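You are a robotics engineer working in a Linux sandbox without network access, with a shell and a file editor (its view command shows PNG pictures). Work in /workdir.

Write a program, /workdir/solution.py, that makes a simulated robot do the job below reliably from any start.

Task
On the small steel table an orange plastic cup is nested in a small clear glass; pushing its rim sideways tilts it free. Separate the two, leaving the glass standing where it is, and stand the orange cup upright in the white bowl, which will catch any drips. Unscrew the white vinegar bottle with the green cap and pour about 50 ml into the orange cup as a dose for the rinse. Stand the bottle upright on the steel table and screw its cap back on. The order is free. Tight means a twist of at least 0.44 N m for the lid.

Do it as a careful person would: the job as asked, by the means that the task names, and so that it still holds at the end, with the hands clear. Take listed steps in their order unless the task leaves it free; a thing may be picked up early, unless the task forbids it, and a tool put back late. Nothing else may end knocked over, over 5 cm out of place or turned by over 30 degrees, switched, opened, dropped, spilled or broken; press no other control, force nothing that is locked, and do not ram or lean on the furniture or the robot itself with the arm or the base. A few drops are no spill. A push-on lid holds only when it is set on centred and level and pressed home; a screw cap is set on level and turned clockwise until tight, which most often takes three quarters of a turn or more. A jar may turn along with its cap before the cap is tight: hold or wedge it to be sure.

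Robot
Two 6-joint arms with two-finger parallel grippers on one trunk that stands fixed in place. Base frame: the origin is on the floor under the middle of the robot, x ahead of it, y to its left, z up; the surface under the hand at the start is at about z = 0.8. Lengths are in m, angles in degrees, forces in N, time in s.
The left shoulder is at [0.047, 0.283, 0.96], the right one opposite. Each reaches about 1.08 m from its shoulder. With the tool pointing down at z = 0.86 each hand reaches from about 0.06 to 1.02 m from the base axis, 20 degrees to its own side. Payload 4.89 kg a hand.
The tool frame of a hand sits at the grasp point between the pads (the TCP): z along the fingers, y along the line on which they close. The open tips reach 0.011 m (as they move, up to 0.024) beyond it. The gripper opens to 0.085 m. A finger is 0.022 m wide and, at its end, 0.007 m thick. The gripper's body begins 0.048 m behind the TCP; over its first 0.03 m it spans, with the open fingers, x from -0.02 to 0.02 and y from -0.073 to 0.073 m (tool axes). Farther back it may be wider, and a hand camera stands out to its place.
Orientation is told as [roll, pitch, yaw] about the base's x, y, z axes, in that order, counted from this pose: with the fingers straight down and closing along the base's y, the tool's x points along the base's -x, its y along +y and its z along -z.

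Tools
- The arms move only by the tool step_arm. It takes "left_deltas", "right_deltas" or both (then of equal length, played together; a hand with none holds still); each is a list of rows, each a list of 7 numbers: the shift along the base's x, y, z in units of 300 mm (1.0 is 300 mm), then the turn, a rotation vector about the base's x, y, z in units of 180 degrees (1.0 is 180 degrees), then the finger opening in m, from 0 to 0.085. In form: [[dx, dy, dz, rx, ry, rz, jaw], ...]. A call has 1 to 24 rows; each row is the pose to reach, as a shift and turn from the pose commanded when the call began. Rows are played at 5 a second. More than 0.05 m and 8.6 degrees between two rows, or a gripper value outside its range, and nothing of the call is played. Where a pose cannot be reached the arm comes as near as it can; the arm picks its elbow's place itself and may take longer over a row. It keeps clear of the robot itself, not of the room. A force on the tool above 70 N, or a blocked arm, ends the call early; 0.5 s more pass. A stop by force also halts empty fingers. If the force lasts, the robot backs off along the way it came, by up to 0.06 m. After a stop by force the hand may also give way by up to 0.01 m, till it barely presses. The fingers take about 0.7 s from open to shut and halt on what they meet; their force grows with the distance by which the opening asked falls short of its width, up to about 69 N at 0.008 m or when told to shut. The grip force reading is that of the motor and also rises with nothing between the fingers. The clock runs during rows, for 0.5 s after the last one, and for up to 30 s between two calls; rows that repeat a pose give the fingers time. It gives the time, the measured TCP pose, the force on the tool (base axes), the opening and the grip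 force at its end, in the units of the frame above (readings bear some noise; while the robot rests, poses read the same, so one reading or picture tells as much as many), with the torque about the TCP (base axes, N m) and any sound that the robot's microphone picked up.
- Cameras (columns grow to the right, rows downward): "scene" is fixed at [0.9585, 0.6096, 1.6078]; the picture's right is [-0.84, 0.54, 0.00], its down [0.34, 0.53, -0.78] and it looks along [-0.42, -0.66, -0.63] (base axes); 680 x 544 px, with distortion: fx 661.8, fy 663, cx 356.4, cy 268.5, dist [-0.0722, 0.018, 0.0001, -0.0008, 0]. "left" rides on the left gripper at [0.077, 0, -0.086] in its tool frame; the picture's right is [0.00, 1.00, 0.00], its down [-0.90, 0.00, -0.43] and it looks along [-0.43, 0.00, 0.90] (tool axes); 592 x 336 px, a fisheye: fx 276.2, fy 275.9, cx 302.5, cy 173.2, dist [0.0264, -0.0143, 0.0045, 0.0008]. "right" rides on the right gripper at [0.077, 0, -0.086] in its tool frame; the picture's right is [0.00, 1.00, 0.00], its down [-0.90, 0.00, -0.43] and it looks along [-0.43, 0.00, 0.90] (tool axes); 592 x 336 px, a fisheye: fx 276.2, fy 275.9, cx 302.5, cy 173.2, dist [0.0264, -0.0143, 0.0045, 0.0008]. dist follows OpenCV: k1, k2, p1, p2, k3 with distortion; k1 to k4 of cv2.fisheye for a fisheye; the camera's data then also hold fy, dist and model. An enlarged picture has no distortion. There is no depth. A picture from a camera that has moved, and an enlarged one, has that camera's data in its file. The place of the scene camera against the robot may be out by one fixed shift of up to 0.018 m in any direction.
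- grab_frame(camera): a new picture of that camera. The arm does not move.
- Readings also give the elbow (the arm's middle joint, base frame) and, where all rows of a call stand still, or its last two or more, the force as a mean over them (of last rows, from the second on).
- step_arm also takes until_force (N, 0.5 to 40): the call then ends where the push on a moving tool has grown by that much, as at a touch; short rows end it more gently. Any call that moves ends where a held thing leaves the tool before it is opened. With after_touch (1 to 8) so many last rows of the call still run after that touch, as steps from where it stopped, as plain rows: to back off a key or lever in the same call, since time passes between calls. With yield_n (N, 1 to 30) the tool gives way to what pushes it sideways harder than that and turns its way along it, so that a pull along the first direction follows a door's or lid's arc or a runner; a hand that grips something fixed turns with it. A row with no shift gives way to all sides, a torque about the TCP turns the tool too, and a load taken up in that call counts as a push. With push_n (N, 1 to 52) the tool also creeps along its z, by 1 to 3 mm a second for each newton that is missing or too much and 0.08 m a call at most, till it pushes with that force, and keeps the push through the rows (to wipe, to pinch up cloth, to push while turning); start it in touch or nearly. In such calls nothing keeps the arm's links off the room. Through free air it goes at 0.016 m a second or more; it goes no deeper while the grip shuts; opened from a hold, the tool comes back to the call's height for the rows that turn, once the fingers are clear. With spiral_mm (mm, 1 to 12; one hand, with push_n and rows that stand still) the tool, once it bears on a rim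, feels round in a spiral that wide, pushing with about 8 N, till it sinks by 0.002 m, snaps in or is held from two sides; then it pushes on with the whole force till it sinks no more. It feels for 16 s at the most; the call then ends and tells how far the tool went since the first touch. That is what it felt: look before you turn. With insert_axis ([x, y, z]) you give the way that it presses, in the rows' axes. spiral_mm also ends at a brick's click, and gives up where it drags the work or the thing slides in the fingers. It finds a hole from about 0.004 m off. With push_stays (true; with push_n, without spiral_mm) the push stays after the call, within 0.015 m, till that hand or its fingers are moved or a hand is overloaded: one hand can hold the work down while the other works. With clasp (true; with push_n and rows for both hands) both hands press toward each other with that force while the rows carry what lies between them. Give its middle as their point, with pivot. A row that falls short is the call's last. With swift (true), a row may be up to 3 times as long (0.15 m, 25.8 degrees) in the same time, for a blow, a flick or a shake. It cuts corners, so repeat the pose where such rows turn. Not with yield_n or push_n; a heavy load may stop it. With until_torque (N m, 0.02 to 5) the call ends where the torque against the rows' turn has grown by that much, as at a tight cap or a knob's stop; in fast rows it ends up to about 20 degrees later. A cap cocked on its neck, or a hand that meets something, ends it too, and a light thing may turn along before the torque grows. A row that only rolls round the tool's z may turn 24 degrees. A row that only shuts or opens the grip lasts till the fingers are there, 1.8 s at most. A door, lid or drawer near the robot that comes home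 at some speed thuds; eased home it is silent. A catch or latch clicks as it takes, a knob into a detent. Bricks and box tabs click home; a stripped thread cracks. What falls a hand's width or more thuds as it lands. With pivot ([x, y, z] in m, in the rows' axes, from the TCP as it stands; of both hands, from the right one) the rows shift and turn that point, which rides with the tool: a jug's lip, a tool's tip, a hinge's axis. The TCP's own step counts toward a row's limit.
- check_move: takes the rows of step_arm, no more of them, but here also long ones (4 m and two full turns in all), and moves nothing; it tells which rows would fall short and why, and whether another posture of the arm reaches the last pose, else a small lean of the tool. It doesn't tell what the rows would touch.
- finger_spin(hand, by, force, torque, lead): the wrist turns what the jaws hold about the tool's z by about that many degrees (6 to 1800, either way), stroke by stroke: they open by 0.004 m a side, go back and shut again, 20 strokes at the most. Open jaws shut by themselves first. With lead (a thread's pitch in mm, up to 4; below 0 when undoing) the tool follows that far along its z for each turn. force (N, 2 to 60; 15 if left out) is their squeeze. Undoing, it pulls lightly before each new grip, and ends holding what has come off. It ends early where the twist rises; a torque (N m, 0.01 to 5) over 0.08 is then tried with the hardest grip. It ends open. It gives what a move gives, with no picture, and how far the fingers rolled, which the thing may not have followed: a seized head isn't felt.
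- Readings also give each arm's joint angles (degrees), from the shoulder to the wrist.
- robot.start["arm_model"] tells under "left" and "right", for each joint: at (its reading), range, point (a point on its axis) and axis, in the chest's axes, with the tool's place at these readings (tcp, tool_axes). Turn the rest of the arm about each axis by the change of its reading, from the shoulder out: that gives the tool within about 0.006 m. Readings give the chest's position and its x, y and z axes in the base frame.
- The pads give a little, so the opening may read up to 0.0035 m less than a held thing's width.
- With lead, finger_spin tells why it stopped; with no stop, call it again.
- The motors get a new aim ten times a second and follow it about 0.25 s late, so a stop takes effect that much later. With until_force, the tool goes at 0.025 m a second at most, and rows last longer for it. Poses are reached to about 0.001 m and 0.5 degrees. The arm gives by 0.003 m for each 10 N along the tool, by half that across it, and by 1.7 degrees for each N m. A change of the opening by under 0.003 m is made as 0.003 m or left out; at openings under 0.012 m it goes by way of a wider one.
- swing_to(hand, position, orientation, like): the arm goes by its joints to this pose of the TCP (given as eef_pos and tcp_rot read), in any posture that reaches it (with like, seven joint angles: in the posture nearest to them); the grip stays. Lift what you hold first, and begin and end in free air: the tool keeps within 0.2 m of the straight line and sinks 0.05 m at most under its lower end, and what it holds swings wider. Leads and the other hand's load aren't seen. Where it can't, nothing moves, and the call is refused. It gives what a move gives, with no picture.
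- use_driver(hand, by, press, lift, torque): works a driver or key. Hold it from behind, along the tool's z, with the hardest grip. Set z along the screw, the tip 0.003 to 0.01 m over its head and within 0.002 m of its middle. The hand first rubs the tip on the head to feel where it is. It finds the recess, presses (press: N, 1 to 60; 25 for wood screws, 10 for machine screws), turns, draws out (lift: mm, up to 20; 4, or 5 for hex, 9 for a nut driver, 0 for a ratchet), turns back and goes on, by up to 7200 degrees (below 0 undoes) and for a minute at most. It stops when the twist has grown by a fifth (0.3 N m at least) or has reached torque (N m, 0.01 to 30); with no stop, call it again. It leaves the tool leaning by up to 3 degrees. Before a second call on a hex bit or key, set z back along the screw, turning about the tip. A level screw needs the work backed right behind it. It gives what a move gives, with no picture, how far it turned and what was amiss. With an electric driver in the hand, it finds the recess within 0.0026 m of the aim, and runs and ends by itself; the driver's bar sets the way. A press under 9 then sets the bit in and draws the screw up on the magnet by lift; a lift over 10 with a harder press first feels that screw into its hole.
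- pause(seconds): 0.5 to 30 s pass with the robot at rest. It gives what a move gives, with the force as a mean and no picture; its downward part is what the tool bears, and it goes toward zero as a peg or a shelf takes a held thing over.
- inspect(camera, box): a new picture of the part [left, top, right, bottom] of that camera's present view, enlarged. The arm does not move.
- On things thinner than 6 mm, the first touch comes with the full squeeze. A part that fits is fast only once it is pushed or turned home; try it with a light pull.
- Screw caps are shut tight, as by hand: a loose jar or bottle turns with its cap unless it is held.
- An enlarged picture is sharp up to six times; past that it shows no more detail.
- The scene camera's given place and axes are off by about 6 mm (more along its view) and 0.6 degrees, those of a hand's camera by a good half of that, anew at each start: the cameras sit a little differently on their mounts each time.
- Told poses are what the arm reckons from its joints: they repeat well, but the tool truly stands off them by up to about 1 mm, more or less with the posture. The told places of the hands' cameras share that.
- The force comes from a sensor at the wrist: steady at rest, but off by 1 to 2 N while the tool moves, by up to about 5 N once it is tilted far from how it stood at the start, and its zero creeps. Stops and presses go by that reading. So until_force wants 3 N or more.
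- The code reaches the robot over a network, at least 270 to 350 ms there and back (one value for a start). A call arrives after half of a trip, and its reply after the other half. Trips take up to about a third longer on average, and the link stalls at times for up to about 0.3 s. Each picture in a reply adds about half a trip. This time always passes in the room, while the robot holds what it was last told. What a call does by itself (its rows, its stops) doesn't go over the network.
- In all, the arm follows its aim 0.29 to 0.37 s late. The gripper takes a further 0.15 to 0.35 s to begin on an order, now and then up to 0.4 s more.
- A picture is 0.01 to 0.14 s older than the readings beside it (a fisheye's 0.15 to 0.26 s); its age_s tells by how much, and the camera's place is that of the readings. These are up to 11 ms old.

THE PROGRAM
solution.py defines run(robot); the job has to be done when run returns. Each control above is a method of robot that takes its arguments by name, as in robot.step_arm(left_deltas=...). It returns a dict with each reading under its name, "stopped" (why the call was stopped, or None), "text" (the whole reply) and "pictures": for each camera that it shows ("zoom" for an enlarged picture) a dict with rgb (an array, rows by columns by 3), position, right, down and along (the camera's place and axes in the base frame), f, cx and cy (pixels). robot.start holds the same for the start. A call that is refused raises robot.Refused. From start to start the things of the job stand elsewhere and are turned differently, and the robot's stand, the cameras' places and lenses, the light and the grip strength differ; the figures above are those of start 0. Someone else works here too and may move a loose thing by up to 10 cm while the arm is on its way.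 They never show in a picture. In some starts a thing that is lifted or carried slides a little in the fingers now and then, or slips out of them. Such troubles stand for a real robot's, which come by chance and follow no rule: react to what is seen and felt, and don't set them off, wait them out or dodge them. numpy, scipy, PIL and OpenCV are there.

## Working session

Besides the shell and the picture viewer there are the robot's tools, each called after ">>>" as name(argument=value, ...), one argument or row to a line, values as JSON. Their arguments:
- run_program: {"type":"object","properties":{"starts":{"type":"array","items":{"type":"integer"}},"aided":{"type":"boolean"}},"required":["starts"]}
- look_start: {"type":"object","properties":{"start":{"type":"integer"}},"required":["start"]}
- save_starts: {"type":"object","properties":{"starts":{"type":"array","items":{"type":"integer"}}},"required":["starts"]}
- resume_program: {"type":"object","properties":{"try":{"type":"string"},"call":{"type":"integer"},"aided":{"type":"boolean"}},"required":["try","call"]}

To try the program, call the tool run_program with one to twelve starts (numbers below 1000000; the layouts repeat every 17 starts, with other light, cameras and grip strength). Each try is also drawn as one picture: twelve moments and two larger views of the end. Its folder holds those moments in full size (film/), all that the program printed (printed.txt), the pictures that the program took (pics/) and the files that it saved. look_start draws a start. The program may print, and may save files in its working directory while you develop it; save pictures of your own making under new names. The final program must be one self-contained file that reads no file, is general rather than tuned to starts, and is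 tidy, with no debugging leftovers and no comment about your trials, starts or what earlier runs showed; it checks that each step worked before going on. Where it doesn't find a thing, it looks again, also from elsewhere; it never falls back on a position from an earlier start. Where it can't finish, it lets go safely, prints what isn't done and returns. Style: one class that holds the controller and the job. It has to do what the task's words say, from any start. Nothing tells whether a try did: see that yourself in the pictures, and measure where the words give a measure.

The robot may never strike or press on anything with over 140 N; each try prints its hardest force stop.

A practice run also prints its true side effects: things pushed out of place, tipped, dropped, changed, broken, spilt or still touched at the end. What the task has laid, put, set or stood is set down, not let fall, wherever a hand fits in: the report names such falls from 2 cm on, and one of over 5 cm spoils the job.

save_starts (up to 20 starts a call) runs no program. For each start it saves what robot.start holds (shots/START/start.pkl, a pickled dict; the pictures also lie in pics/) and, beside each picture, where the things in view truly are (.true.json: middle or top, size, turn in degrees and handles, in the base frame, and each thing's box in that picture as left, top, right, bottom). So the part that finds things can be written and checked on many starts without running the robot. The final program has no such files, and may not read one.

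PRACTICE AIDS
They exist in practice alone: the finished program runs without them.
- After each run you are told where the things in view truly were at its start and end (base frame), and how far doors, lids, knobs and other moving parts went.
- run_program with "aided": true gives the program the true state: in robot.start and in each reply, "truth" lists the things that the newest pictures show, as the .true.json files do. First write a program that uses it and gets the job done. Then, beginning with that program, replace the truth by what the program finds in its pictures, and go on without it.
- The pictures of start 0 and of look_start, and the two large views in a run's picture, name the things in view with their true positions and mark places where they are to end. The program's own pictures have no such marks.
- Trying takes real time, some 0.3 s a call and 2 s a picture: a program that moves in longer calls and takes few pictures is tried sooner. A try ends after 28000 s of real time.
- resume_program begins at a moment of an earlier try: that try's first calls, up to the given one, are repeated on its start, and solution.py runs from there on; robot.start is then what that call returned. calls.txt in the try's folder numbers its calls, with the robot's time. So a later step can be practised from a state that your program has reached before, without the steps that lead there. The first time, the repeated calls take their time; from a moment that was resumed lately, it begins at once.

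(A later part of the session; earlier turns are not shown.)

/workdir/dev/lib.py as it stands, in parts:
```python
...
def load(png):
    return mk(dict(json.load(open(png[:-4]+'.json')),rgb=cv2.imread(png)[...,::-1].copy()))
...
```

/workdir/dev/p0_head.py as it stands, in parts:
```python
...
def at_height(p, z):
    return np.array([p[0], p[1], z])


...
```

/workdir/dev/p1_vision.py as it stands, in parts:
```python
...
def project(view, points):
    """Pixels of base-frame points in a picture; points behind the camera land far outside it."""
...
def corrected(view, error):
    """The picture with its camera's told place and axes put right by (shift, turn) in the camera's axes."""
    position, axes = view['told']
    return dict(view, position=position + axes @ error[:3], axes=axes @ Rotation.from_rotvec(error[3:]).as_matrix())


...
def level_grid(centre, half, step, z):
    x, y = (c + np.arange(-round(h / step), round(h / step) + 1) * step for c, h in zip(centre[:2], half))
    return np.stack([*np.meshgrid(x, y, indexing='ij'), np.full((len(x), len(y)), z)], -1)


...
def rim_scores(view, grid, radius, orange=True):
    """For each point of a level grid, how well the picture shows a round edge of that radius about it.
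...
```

View /workdir/start0/pics/000_scene.png

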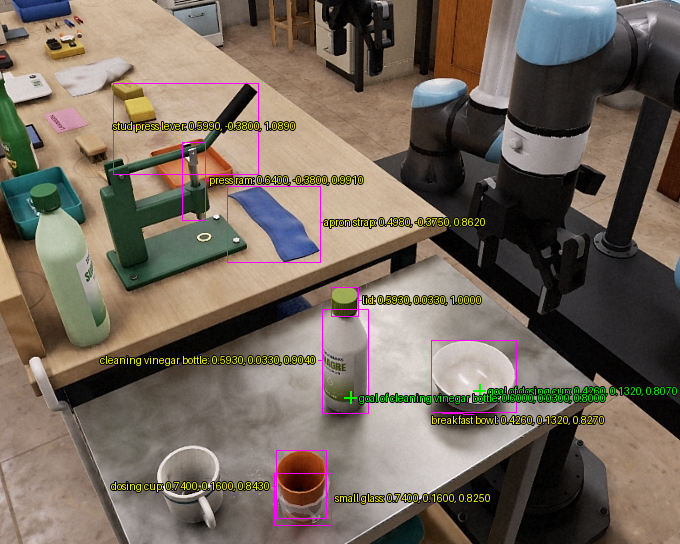

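```bash
cd /workdir; for s in 20 21; do echo == $s; head -60 runs/019_start$s/printed.txt | cut -c1-170; done; grep -h 'camera scene' runs/019_*/printed.txt
```

```text
== 20
[0 0 r0] get_bearings
[1 3 r6]  calibrate right
[1 3 r6]   locate right bottle
[3 6 r15]      see bottle right 0.02 [0.4384 0.0326 1.    ] sc 0.96 dz -3.6 err [ 0.4 -2.4]
[5 9 r20]     see bottle right 0.02 [0.4377 0.0325 1.    ] sc 0.94 dz -3.8 err [-0.3 -2.5]
[7 12 r27]     see bottle right 0.02 [0.4377 0.0327 1.    ] sc 0.97 dz -3.1 err [-0.3 -2.3]
[9 15 r34]     see bottle right 0.02 [0.4366 0.0351 1.    ] sc 0.95 dz -3.7 err [-1.4  0.1]
[11 20 r44]     see bottle right 0.02 [0.4387 0.0368 1.    ] sc 0.95 dz -3.7 err [0.7 1.8]
[11 20 r44]     camera right [ 0.9  1.5 -2.3 -0.3  1.8  1.3] miss 0.12
[11 20 r44]     see bottle right 0.03 [0.4386 0.0346 1.    ] sc 0.99 dz -1.0 err [ 0.6 -0.4]
[11 20 r44]  locate right bowl
[13 22 r50]     see bowl right 0.02 [0.5696 0.0727 0.853 ] sc 0.79 dz 0.0 err [0.6 0.7]
[16 29 r64]    see bottle scene 0.045 none
[16 29 r64]    see bowl scene 0.045 none
[16 29 r64]    see cup scene None [ 0.76  -0.065  0.878] sc 0.92 dz 0.0 err [-30.  15.]
[16 29 r64]    see mug scene None [ 0.888 -0.149  0.875] sc 0.87 dz 0.0
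[16 29 r64] take_cup
[16 29 r64]  reach_cup
[16 29 r64]     table [ 0.65  -0.015  0.8  ] [0.65, -0.02, 0.8]
[16 29 r65]   calibrate right
[18 35 r78]     see cup right 0.02 none
[19 35 r83]     see cup right None [ 0.792 -0.081  0.878] sc 0.79 dz 0.0 err [ 2. -1.]
[19 35 r83]     table [ 0.65  -0.015  0.8  ] [0.65, -0.02, 0.8]
[19 35 r83]   calibrate right
[21 38 r91]     see cup right 0.02 [ 0.7911 -0.0806  0.878 ] sc 0.73 dz 0.0 err [ 1.1 -0.6]
[23 40 r100]     see cup right 0.02 [ 0.7916 -0.0806  0.878 ] sc 0.71 dz 0.0 err [ 1.6 -0.6]
[25 44 r111]     see cup right 0.02 [ 0.792 -0.081  0.878] sc 0.63 dz 0.0 err [ 2. -1.]
[27 47 r123]    hold cup True w 0.0603 [-0.8 -0.2 -1.6] [-0.002 -0.002 -1.   ] tilt 0.0 err [ 2. -2.  0.] true tilt 0 true in tool [ 2.1 -0.2 33.4]
[31 54 r149]    hold cup True w 0.0603 [ 0.8 -0.2 -2.8] [-0.002 -0.002 -1.   ] tilt 0.1 err [ 0.8 -0.9  0.8] true tilt 0 true in tool [ 2.1 -0.1 33. ]
[31 54 r149] stand_cup
[32 54 r153]    see bowl scene None [0.33  0.077 0.853] sc 0.56 dz 0.0 err [-239.    5.]
[32 54 r153]    see bottle scene None none
[34 60 r170]    see bowl right 0.02 [0.5687 0.0718 0.853 ] sc 0.57 dz 0.0 err [-0.3 -0.2]
[35 60 r175]    hold cup True w 0.0603 [ 0.  -0.2 -1.4] [-0.002 -0.002 -1.   ] tilt 0.1 err [ 1.  -0.3 -0.9] true tilt 0 true in tool [ 1.1 -0.4 32.7]
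[37 67 r197]    stop: stopped in row 19 (right hand): the force on the tool changed by as much as was asked; the commanded | heard: None
[38 67 r201]    hold cup True w 0.0603 [-0.9 -0.2 -1.4] [-0.002 -0.002 -1.   ] tilt 0.1 err [ 1.4 -1.5 -0.5] true tilt 0 true in tool [ 1.2  0.4 33.1]
[41 72 r216]    see cup right 0.02 [0.5691 0.0727 0.874 ] sc 0.62 dz 0.0 err [ 1.1 -0.3]
[41 72 r216] take_bottle
[42 72 r219]    see bottle scene None [0.368  0.0581 1.    ] sc 0.68 dz 30.4 err [-70.   23.1]
[42 72 r219]    see bowl scene None [0.536 0.089 0.853] sc 0.59 dz 0.0 err [-33.  17.]
[42 72 r219]    see cup scene None [0.524 0.093 0.874] sc 0.73 dz 0.0 err [-44.  20.]
[42 72 r220]  calibrate right
[43 79 r232]  flip_wrist left
[50 95 r270]    see bottle right 0.02 none
[51 95 r273]    see bottle right None [0.4382 0.0341 1.    ] sc 0.67 dz -6.7 err [ 0.2 -0.9]
[52 95 r275]    see bottle scene None [0.3729 0.0586 1.    ] sc 0.68 dz 62.5 err [-65.1  23.6]
[52 95 r275]    see bowl scene None [0.536 0.089 0.853] sc 0.59 dz 0.0 err [-33.  17.]
[52 95 r275]    see cup scene None [0.524 0.093 0.874] sc 0.70 dz 0.0 err [-44.  20.]
[52 95 r277]  calibrate right
[56 107 r300]    see bottle right 0.02 none
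[57 107 r304]    see bottle right None [0.4381 0.0343 1.    ] sc 0.68 dz -5.9 err [ 0.1 -0.7]
[58 107 r307]    see bottle scene None [0.3732 0.0584 1.    ] sc 0.69 dz 64.1 err [-64.8  23.4]
[58 107 r307]    see bowl scene None [0.536 0.089 0.853] sc 0.59 dz 0.0 err [-33.  17.]
[58 107 r307]    see cup scene None [0.524 0.093 0.874] sc 0.69 dz 0.0 err [-44.  20.]
[58 107 r310]  calibrate right
[62 120 r333]    see bottle right 0.02 none
[63 120 r336]    see bottle right None [0.4385 0.0342 1.    ] sc 0.71 dz -5.7 err [ 0.5 -0.8]
[64 120 r339]    see bottle scene None [0.3731 0.0584 1.    ] sc 0.70 dz 62.4 err [-64.9  23.4]
[64 120 r339]    see bowl scene None [0.536 0.089 0.853] sc 0.59 dz 0.0 err [-33.  17.]
[64 120 r339]    see cup scene None [0.524 0.093 0.874] sc 0.68 dz 0.0 err [-44.  20.]
== 21
[0 0 r0] get_bearings
[2 3 r7]    see bottle scene None none
[2 3 r7]  survey right
[4 6 r15]     see bottle right None none
[6 9 r22]     see bottle right None none
[8 13 r30]     see bottle right None [0.2876 0.1681 1.    ] sc 0.75 dz -2.9 err [6.6 1.1]
[8 13 r30]  calibrate right
[8 13 r30]   locate right bottle
[10 16 r38]      see bottle right 0.02 [0.2868 0.1685 1.    ] sc 1.00 dz 0.2 err [5.8 1.5]
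[12 19 r43]     see bottle right 0.02 [0.2871 0.1692 1.    ] sc 1.00 dz 0.1 err [6.1 2.2]
[14 22 r50]     see bottle right 0.02 [0.287  0.1659 1.    ] sc 1.00 dz 0.4 err [ 6.  -1.1]
[16 25 r58]     see bottle right 0.02 [0.2849 0.1623 1.    ] sc 1.00 dz 0.1 err [ 3.9 -4.7]
[18 30 r69]     see bottle right 0.02 [0.2776 0.1631 1.    ] sc 0.99 dz 0.5 err [-3.4 -3.9]
[18 30 r69]     camera right [ 2.5 -3.9 -0.7  3.3  0.3 -2.8] miss 0.16
[18 30 r69]     see bottle right 0.03 [0.2818 0.167  1.    ] sc 0.99 dz -0.8 err [ 0.8 -0. ]
[18 30 r69]  locate right bowl
[20 34 r80]     see bowl right 0.02 [ 0.4543 -0.0743  0.853 ] sc 0.77 dz 0.0 err [1.3 0.7]
[23 41 r100]    see bottle scene 0.045 none
[23 41 r100]    see bowl scene 0.045 none
[23 41 r100]    see cup scene None [0.609 0.078 0.878] sc 0.91 dz 0.0 err [-47.   8.]
[23 41 r100]    see mug scene None [ 0.737 -0.004  0.875] sc 0.89 dz 0.0 err [-39.  -8.]
[23 41 r100] take_cup
[23 41 r100]  reach_cup
[23 41 r100]     table [0.615 0.06  0.8  ] [0.6, 0.08, 0.8]
[23 41 r100]   calibrate left
[23 41 r100]    locate left bottle
[25 45 r113]       see bottle left 0.02 [0.2851 0.1635 1.    ] sc 0.95 dz -5.4 err [ 4.1 -3.5]
[27 48 r123]      see bottle left 0.02 [0.2849 0.1658 1.    ] sc 0.91 dz -6.0 err [ 3.9 -1.2]
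[29 51 r132]      see bottle left 0.02 [0.2832 0.1612 1.    ] sc 0.95 dz -5.3 err [ 2.2 -5.8]
[31 54 r144]      see bottle left 0.02 [0.2801 0.1624 1.    ] sc 0.92 dz -5.4 err [-0.9 -4.6]
[33 59 r155]      see bottle left 0.02 [0.2761 0.1667 1.    ] sc 0.94 dz -4.2 err [-4.9 -0.3]
[33 59 r155]      camera left [-0.9 -3.5 -5.5  5.   0.9 -0. ] miss 0.23
[33 59 r155]      see bottle left 0.03 [0.2805 0.167  1.    ] sc 0.98 dz -1.1 err [-0.5  0. ]
[36 66 r174]     see cup left 0.02 none
[37 66 r179]     see cup left None [0.655 0.07  0.878] sc 0.67 dz 0.0 err [-1. -0.]
[37 66 r179]     table [0.615 0.06  0.8  ] [0.6, 0.08, 0.8]
[37 66 r180]   calibrate left
[39 69 r188]     see cup left 0.02 [0.6559 0.07   0.878 ] sc 0.75 dz 0.0 err [-0.1 -0. ]
[41 72 r198]     see cup left 0.02 [0.6559 0.07   0.878 ] sc 0.68 dz 0.0 err [-0.1 -0. ]
[43 76 r211]     see cup left 0.02 [0.6554 0.07   0.878 ] sc 0.64 dz 0.0 err [-0.6 -0. ]
[45 79 r221]    hold cup True w 0.0604 [ 0.8 -0.5 -2.3] [ 0.003 -0.002 -1.   ] tilt 0.0 err [-0.6 -0.   0. ] true tilt 0 true in tool [ 0.2 -0.  32.7]
[49 86 r247]    hold cup True w 0.0600 [ 3.1 -0.5 -3.8] [ 0.003 -0.002 -1.   ] tilt 0.3 err [-2.1  1.7  1.7] true tilt 0 true in tool [ 0.3 -0.1 32.9]
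[49 86 r247] stand_cup
[50 86 r252]    see bowl scene None [ 0.399 -0.072  0.853] sc 0.70 dz 0.0 err [-54.   3.]
[50 86 r252]    see bottle scene None none
[52 92 r267]    see bowl left 0.02 none
[53 92 r270]    see bowl left None none
[54 92 r273]    see bowl scene None [ 0.399 -0.072  0.853] sc 0.65 dz 0.0 err [-54.   3.]
[56 96 r281]    see bowl left 0.02 none
[57 96 r284]    see bowl left None [ 0.453 -0.074  0.853] sc 0.77 dz 0.0 err [-0.  1.]
[59 99 r296]    see bowl left 0.02 [ 0.4521 -0.0749  0.853 ] sc 0.53 dz 0.0 err [-0.9  0.1]
[60 99 r299]    hold cup False w 0.0600 [ 3.1 -0.5 -3.8] [ 0.003 -0.002 -1.   ] tilt 0.1 err [-1.   2.4  0.9] true tilt 0 true in tool [ 0.3 -0.1 32.1]
[62 106 r317]    stop: stopped in row 18 (left hand): the force on the tool changed by as much as was asked; the commanded  | heard: None
[63 106 r322]    hold cup False w 0.0600 [ 3.1 -0.5 -3.8] [ 0.003 -0.002 -1.   ] tilt 0.1 err [-1.8  2.2  1.6] true tilt 0 true in tool [ 0.3  0.7 32.8]
[66 111 r334]    see cup left 0.02 [ 0.4534 -0.0775  0.874 ] sc 0.72 dz 0.0 err [-0.6 -0.5]
[66 111 r334] take_bottle
[67 111 r338]    see bottle scene None none
[67 111 r338]    see bowl scene None [ 0.395 -0.076  0.853] sc 0.64 dz 0.0 err [-58.  -1.]
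[67 111 r338]    see cup scene None [ 0.399 -0.076  0.874] sc 0.86 dz 0.0 err [-55.   1.]
[67 111 r338]  move_bottle
[16 32 r68]    camera scene [-4.8  1.7  5.9 -2.4 -4.9 -0.6] miss 0.27
[15 29 r74]    camera scene [ 3.1  3.  10.6 -1.6  1.2 -2.8] miss 1.08
[15 30 r89]    camera scene [-1.4  6.1 -2.  -3.7 -0.8  0.3] miss 0.13
[16 30 r64]    camera scene [ 2.6  3.1  7.6 -1.5  1.1  3.1] miss 0.78
[15 30 r88]    camera scene [-1.2  8.1  7.   3.4 -1.8  5.1] miss 2.43
[16 31 r79]    camera scene [-4.6  9.5  2.6 -9.4 -4.8  0.5] miss 0.66
[16 31 r88]    camera scene [ 6.1  7.   4.8 -2.   2.8  2.6] miss 0.78
[21 36 r96]    camera scene [-0.4  0.6  2.9 -0.9 -0.4 -0. ] miss 0.04
[16 32 r89]    camera scene [-0.5 -7.3  4.5  4.5 -0.4  1.2] miss 0.67
[19 35 r88]    camera scene [17.5 -2.7 17.6 -0.2 12.8  2.7] miss 1.54
```

```bash
cd /workdir; cat dev/tv.py dev/lib.py; ls shots; cat start0/pics/000_scene.json | head -40
```

```text
import sys,pickle,json,time
exec(open('dev/p0_head.py').read()); exec(open('dev/p1_vision.py').read())
np.set_printoptions(precision=3,suppress=True,linewidth=200)
def mk(p):
    ax=np.stack([p['right'],p['down'],p['along']],1); return dict(p,axes=ax,position=np.array(p['position']),told=(np.array(p['position']),ax))
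for s in map(int,sys.argv[1:]):
    d=pickle.load(open(f'shots/{s}/start.pkl','rb')); th={}
    for c in ['scene','left','right']:
        for t in json.load(open(f'shots/{s}/pics/000_{c}.true.json'))['things']:
            if t['name']=='lid' and t['centre'][2]>1.05: continue
            th.setdefault(t['name'],np.array(t.get('centre',t.get('top'))))
    V={c:mk(p) for c,p in d['pictures'].items()}
    t0=time.time(); tab=find_table(V.values()); out=f"{s} tab {((tab-th['ware table'])[:2]*1000).round()}"
    acc=lambda p:(np.abs(p[:2]-tab[:2])<TABLE_HALF+0.01).all()
    for name,col,rings,z in(('lid','green',CAP_ON_BOTTLE,CAP_Z),('dosing cup','orange',CUP,NESTED_RIM_Z)):
        out+=' |'+name[-3:]
        for c in('scene','left','right'):
            f=find_coloured(V[c],col,rings,z,acc)
            out+=' -' if f is None else f" {np.linalg.norm((f['place']-th[name])[:2])*1000:.0f}({f['score']:.1f})"
    out+=' |bowl'; g=level_grid(tab,TABLE_HALF+0.07,0.002,BOWL_RIM[0])
    for c in('scene','left','right'):
        sc=rim_scores(V[c],g,BOWL_RIM[1]); p,v=peak(sc,g); v2=np.where(np.linalg.norm(g-p,axis=-1)>0.03,sc,0).max()
        out+=f" {np.linalg.norm((p-th['breakfast bowl'])[:2])*1000:.0f}({v:.2f}/{v2:.2f})"
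    out+=' |mug'; g=level_grid(tab,TABLE_HALF+0.04,0.002,MUG_RIM[0]); sc=rim_scores(V['scene'],g,MUG_RIM[1]); sc[np.linalg.norm(g[...,:2]-th['dosing cup'][:2],axis=-1)<0.055]=0; p,v=peak(sc,g); v2=np.where(np.linalg.norm(g-p,axis=-1)>0.04,sc,0).max()
    print(out,p[:2],f'{v:.2f}/{v2:.2f} {time.time()-t0:.1f}s')
import sys,pickle,json,time,glob
for f in('p0_head','p1_vision','p2_arm'): exec(open(f'/workdir/dev/{f}.py').read())
np.set_printoptions(precision=4,suppress=True,linewidth=200)
def mk(p):
    ax=np.stack([p['right'],p['down'],p['along']],1); return dict(p,axes=ax,position=np.array(p['position']),told=(np.array(p['position']),ax))
def load(png):
    return mk(dict(json.load(open(png[:-4]+'.json')),rgb=cv2.imread(png)[...,::-1].copy()))
def dump(f):
    d=pickle.load(open(f,'rb')); d['view']['rgb']=cv2.imdecode(d['view']['rgb'],1); return d
0
1
10
11
12
13
14
15
16
2
3
4
5
6
7
8
9
{"position": [0.9585, 0.6096, 1.6078], "right": [-0.8437, 0.5368, 0.0], "down": [0.3361, 0.5282, -0.7798], "along": [-0.4186, -0.6579, -0.626], "f": 661.8, "cx": 356.4, "cy": 268.5, "fy": 663.0, "dist": [-0.0722, 0.018, 0.0001, -0.0008, 0], "model": "radial", "age_s": 0.025}
```

```bash
cd /workdir; for s in 22 23 26 27 28 29 30 32 33; do echo "== $s: $(grep ' ml ' runs/019_start$s/printed.txt | awk '{for(i=1;i<=NF;i++){if($i=="t")t=$(i+1); if($i=="tilt"&&!d){a=$(i+1);d=1}; if($i=="ml")m=$(i+1)}; d=0; if(m>0||p){printf "%s/%s/%s ", t,a,m; p=1}}')"; done
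```

```text
== 22: 221.6/88.9/1.0 223.5/88.9/3.2 225.2/89.3/7.3 227.0/89.3/10.0 228.7/89.7/11.1 230.5/89.7/15.9 232.2/90.1/20.7 234.0/90.1/25.3 235.8/90.5/28.3 237.6/90.5/30.5 239.3/91.0/38.6 241.2/91.0/43.7 243.0/91.0/45.1 244.7/91.4/45.1 246.5/91.4/47.9 248.4/91.4/48.4 250.0/92.2/52.8 254.4/84.2/56.3 
== 23: 225.1/90.3/2.9 227.2/90.3/9.6 229.0/90.7/19.1 231.0/90.7/21.6 232.8/91.1/28.3 234.9/91.1/33.1 236.7/91.5/35.8 238.8/91.5/40.4 240.7/91.5/44.1 242.6/91.5/45.1 244.4/92.4/46.0 246.5/92.4/51.8 251.0/84.4/53.8 
== 26: 235.6/90.3/1.0 237.7/90.3/12.7 239.8/90.3/18.7 241.7/90.7/26.6 243.8/90.7/30.9 245.8/91.1/33.6 247.9/91.1/35.4 249.8/91.5/36.3 251.8/91.5/41.3 253.9/91.5/45.1 255.9/91.5/46.5 257.7/91.9/48.4 259.9/91.9/49.4 261.8/92.8/51.8 266.5/84.8/60.3 
== 27: 224.0/87.5/1.0 225.8/87.5/1.0 227.5/88.3/7.0 229.3/88.3/15.1 231.1/88.3/17.5 232.8/88.7/23.2 234.6/88.7/28.3 236.3/89.1/29.6 238.1/89.1/35.4 239.9/89.1/37.2 241.6/89.6/38.6 243.4/89.6/42.3 245.2/89.6/44.6 246.9/90.0/45.5 248.7/90.0/50.4 253.1/82.0/53.3 
== 28: 217.6/87.5/1.0 219.4/87.5/12.3 221.2/87.5/16.3 223.0/87.9/17.9 224.8/87.9/19.9 226.5/88.3/29.6 228.4/88.3/34.9 230.2/88.3/37.6 231.9/88.7/37.6 233.8/88.7/43.2 235.5/88.7/44.6 237.2/89.1/47.0 239.0/89.1/49.4 243.4/81.1/52.3 
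== 29: 237.9/87.5/1.0 239.9/87.5/8.8 241.8/87.5/13.5 243.6/87.9/18.7 245.4/87.9/18.7 247.3/88.7/22.8 249.2/88.7/33.1 251.1/88.7/41.8 253.2/88.7/44.1 255.1/89.1/45.1 257.0/89.1/45.1 258.7/90.0/46.5 260.6/90.0/53.8 265.1/82.0/60.8 
== 30: 218.8/87.5/1.0 220.7/87.5/15.1 222.7/87.5/21.6 224.5/87.9/23.6 226.4/87.9/29.2 228.3/88.3/34.0 230.2/88.3/39.5 232.1/88.3/40.9 234.0/88.7/43.2 235.9/88.7/45.5 237.7/89.1/47.9 239.7/89.1/53.3 244.3/81.1/55.3 
== 32: 239.5/87.5/1.0 241.5/87.5/3.6 243.4/87.9/8.1 245.3/87.9/12.7 247.2/88.3/16.3 249.4/88.3/18.3 251.2/88.7/21.6 253.2/88.7/27.5 255.0/89.1/31.8 257.0/89.1/35.4 258.9/89.6/38.6 260.9/89.6/42.3 262.9/89.6/45.1 264.8/90.0/46.5 266.8/90.0/50.4 271.3/82.0/52.8 
== 33: 243.8/90.3/1.0 245.8/90.3/11.9 247.7/90.3/15.9 249.5/90.7/17.1 251.6/90.7/20.3 253.5/91.1/21.6 255.4/91.1/27.9 257.8/91.1/30.5 259.6/91.5/32.7 261.6/91.5/37.6 263.5/91.5/40.4 265.4/91.9/41.8 267.3/91.9/46.5 269.5/91.9/48.9 274.1/83.9/50.4 
```

```bash
cd /workdir; cp -r dev dev_bak_019; grep -h 'finger_spin' runs/019_start22/printed.txt | cut -c1-400; grep -h 'spiral_mm\|step_arm {' runs/019_start2[2-9]/printed.txt | cut -c1-300 | head -4; ls runs/019_start22/pics | head -60 | tr '\n' ' '; python3 - <<'E'
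import json
for t in json.load(open('shots/0/pics/000_scene.true.json'))['things']:
    if 'glass' in t['name'] or 'cup' in t['name']: print(t)
E
```

```text
[57 136 r373]     finger_spin {'time': 135.7, 'fingers rolled': -340.0, 'strokes': 3} [0.3723, -0.0979, 1.0207] 0.0353 [0.372, -0.098, 1.009] | rolled -340.0
[195 352 r1661]     finger_spin {'time': 351.7, 'fingers rolled': 264.0, 'strokes': 4} [0.3722, -0.0976, 1.0124] 0.0521 [0.372, -0.097, 1.001] | rolled 264.0
[186 324 r1402]     step_arm {'time': 324.5, 'the right tool went since the first touch': [-0.001, -0.0004, -0.0154], 'stopped in row 3 (right hand)': 'it sank and bears again, or is held from two sides; the commanded pose is now the measured one'} [0.477, 0.0157, 1.016] 0.0356 [0.476, 0.016, 1.004]
[180 315 r1439]     step_arm {'time': 315.2, 'the right tool went since the first touch': [-0.0016, -0.0014, -0.0154], 'stopped in row 3 (right hand)': 'it sank and bears again, or is held from two sides; the commanded pose is now the measured one'} [0.5813, 0.1179, 1.0163] 0.0351 [0.582, 0.119, 1.0
[193 338 r1482]     step_arm {'time': 338.0, 'the right tool went since the first touch': [-0.0028, -0.0011, -0.0153], 'stopped in row 3 (right hand)': 'it sank and bears again, or is held from two sides; the commanded pose is now the measured one'} [0.488, 0.1856, 1.0163] 0.0351 [0.489, 0.186, 1.00
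000_left.json 000_left.png 000_right.json 000_right.png 000_scene.json 000_scene.png 004_zoom.json 004_zoom.png 006_zoom.json 006_zoom.png 009_zoom.json 009_zoom.png 011_zoom.json 011_zoom.png 014_zoom.json 014_zoom.png 016_zoom.json 016_zoom.png 020_scene.json 020_scene.png 023_zoom.json 023_zoom.png 025_zoom.json 025_zoom.png 028_zoom.json 028_zoom.png 030_zoom.json 030_zoom.png 035_zoom.json 035_zoom.png 037_scene.json 037_scene.png 039_zoom.json 039_zoom.png 040_zoom.json 040_zoom.png 044_zoom.json 044_zoom.png 048_zoom.json 048_zoom.png 049_scene.json 049_scene.png 059_zoom.json 059_zoom.png 062_zoom.json 062_zoom.png 064_zoom.json 064_zoom.png 069_zoom.json 069_zoom.png 076_zoom.json 076_zoom.png 077_zoom.json 077_zoom.png 078_scene.json 078_scene.png 080_zoom.json 080_zoom.png 086_zoom.json 086_zoom.png {'name': 'dosing cup', 'centre': [0.74, 0.16, 0.843], 'size': [0.064, 0.061, 0.07], 'yaw': 90.0, 'tilt': 0, 'foot_top_z': [0.808, 0.878], 'box': [276, 450, 326, 518]}
{'name': 'small glass', 'centre': [0.74, 0.16, 0.825], 'size': [0.072, 0.068, 0.05], 'yaw': 90.0, 'tilt': 0, 'foot_top_z': [0.8, 0.85], 'box': [274, 473, 331, 525]}
```

```bash
cd /workdir; cat > dev/tg.py <<'E'
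exec(open('/workdir/dev/lib.py').read())
import re
tiles=[]
for d in sorted(glob.glob('/workdir/runs/019_start*')):
    st=sorted(glob.glob(d+'/s*.pkl'))
    for f in st:
        s=pickle.load(open(f,'rb'))
        if 'glass' in s['place']: break
    g=s['place']['glass']; err=s['error']['scene']
    scenes=sorted(glob.glob(d+'/pics/*_scene.png'))[2:4]
    out=d[-7:]
    for png in scenes:
        v=corrected(load(png),err)
        for z in (0.85,0.931):
            grid=level_grid(g,[0.06]*2,0.001,z)
            best=[]
            for r in (0.031,0.033,0.035):
                sc=rim_scores(v,grid,r,False)*(np.linalg.norm((grid-g)[...,:2],axis=-1)<0.012)
                best.append(sc.max())
            out+=f' z{z}:'+'/'.join(f'{b:.2f}' for b in best)
        u,w=project(v,at_height(g,0.87)).astype(int)
        im=cv2.copyMakeBorder(v['rgb'],100,100,100,100,0)[w+20:w+180,u+30:u+170]
        tiles.append(im)
        out+=' |'
    print(out)
T=np.vstack([np.hstack(tiles[i:i+8]) for i in range(0,24,8)])
cv2.imwrite('/tmp/a.png',T[...,::-1])
E
python3 dev/tg.py
```

```text
start20 z0.85:0.53/0.56/0.52 z0.931:0.05/0.05/0.05 | z0.85:0.49/0.52/0.48 z0.931:0.09/0.07/0.06 |
start21 z0.85:0.29/0.23/0.23 z0.931:0.10/0.11/0.06 | z0.85:0.35/0.43/0.35 z0.931:0.06/0.04/0.05 |
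start22 z0.85:0.31/0.34/0.29 z0.931:0.13/0.11/0.13 | z0.85:0.42/0.51/0.40 z0.931:0.04/0.04/0.04 |
start23 z0.85:0.38/0.45/0.42 z0.931:0.12/0.11/0.13 | z0.85:0.54/0.58/0.47 z0.931:0.04/0.04/0.05 |
start26 z0.85:0.32/0.40/0.43 z0.931:0.04/0.04/0.04 | z0.85:0.31/0.39/0.42 z0.931:0.10/0.10/0.10 |
start27 z0.85:0.38/0.40/0.35 z0.931:0.08/0.07/0.08 | z0.85:0.62/0.66/0.76 z0.931:0.10/0.10/0.09 |
start28 z0.85:0.34/0.37/0.33 z0.931:0.12/0.12/0.13 | z0.85:0.35/0.45/0.39 z0.931:0.09/0.10/0.11 |
start29 z0.85:0.35/0.40/0.35 z0.931:0.16/0.16/0.16 | z0.85:0.47/0.49/0.46 z0.931:0.06/0.05/0.05 |
start30 z0.85:0.41/0.43/0.41 z0.931:0.12/0.15/0.15 | z0.85:0.51/0.56/0.50 z0.931:0.16/0.15/0.15 |
start31 z0.85:0.29/0.26/0.24 z0.931:0.03/0.04/0.03 | z0.85:0.32/0.39/0.32 z0.931:0.12/0.11/0.11 |
start32 z0.85:0.37/0.37/0.44 z0.931:0.11/0.11/0.11 | z0.85:0.37/0.53/0.55 z0.931:0.10/0.13/0.13 |
start33 z0.85:0.44/0.46/0.40 z0.931:0.14/0.14/0.16 | z0.85:0.53/0.59/0.45 z0.931:0.06/0.02/0.02 |
```

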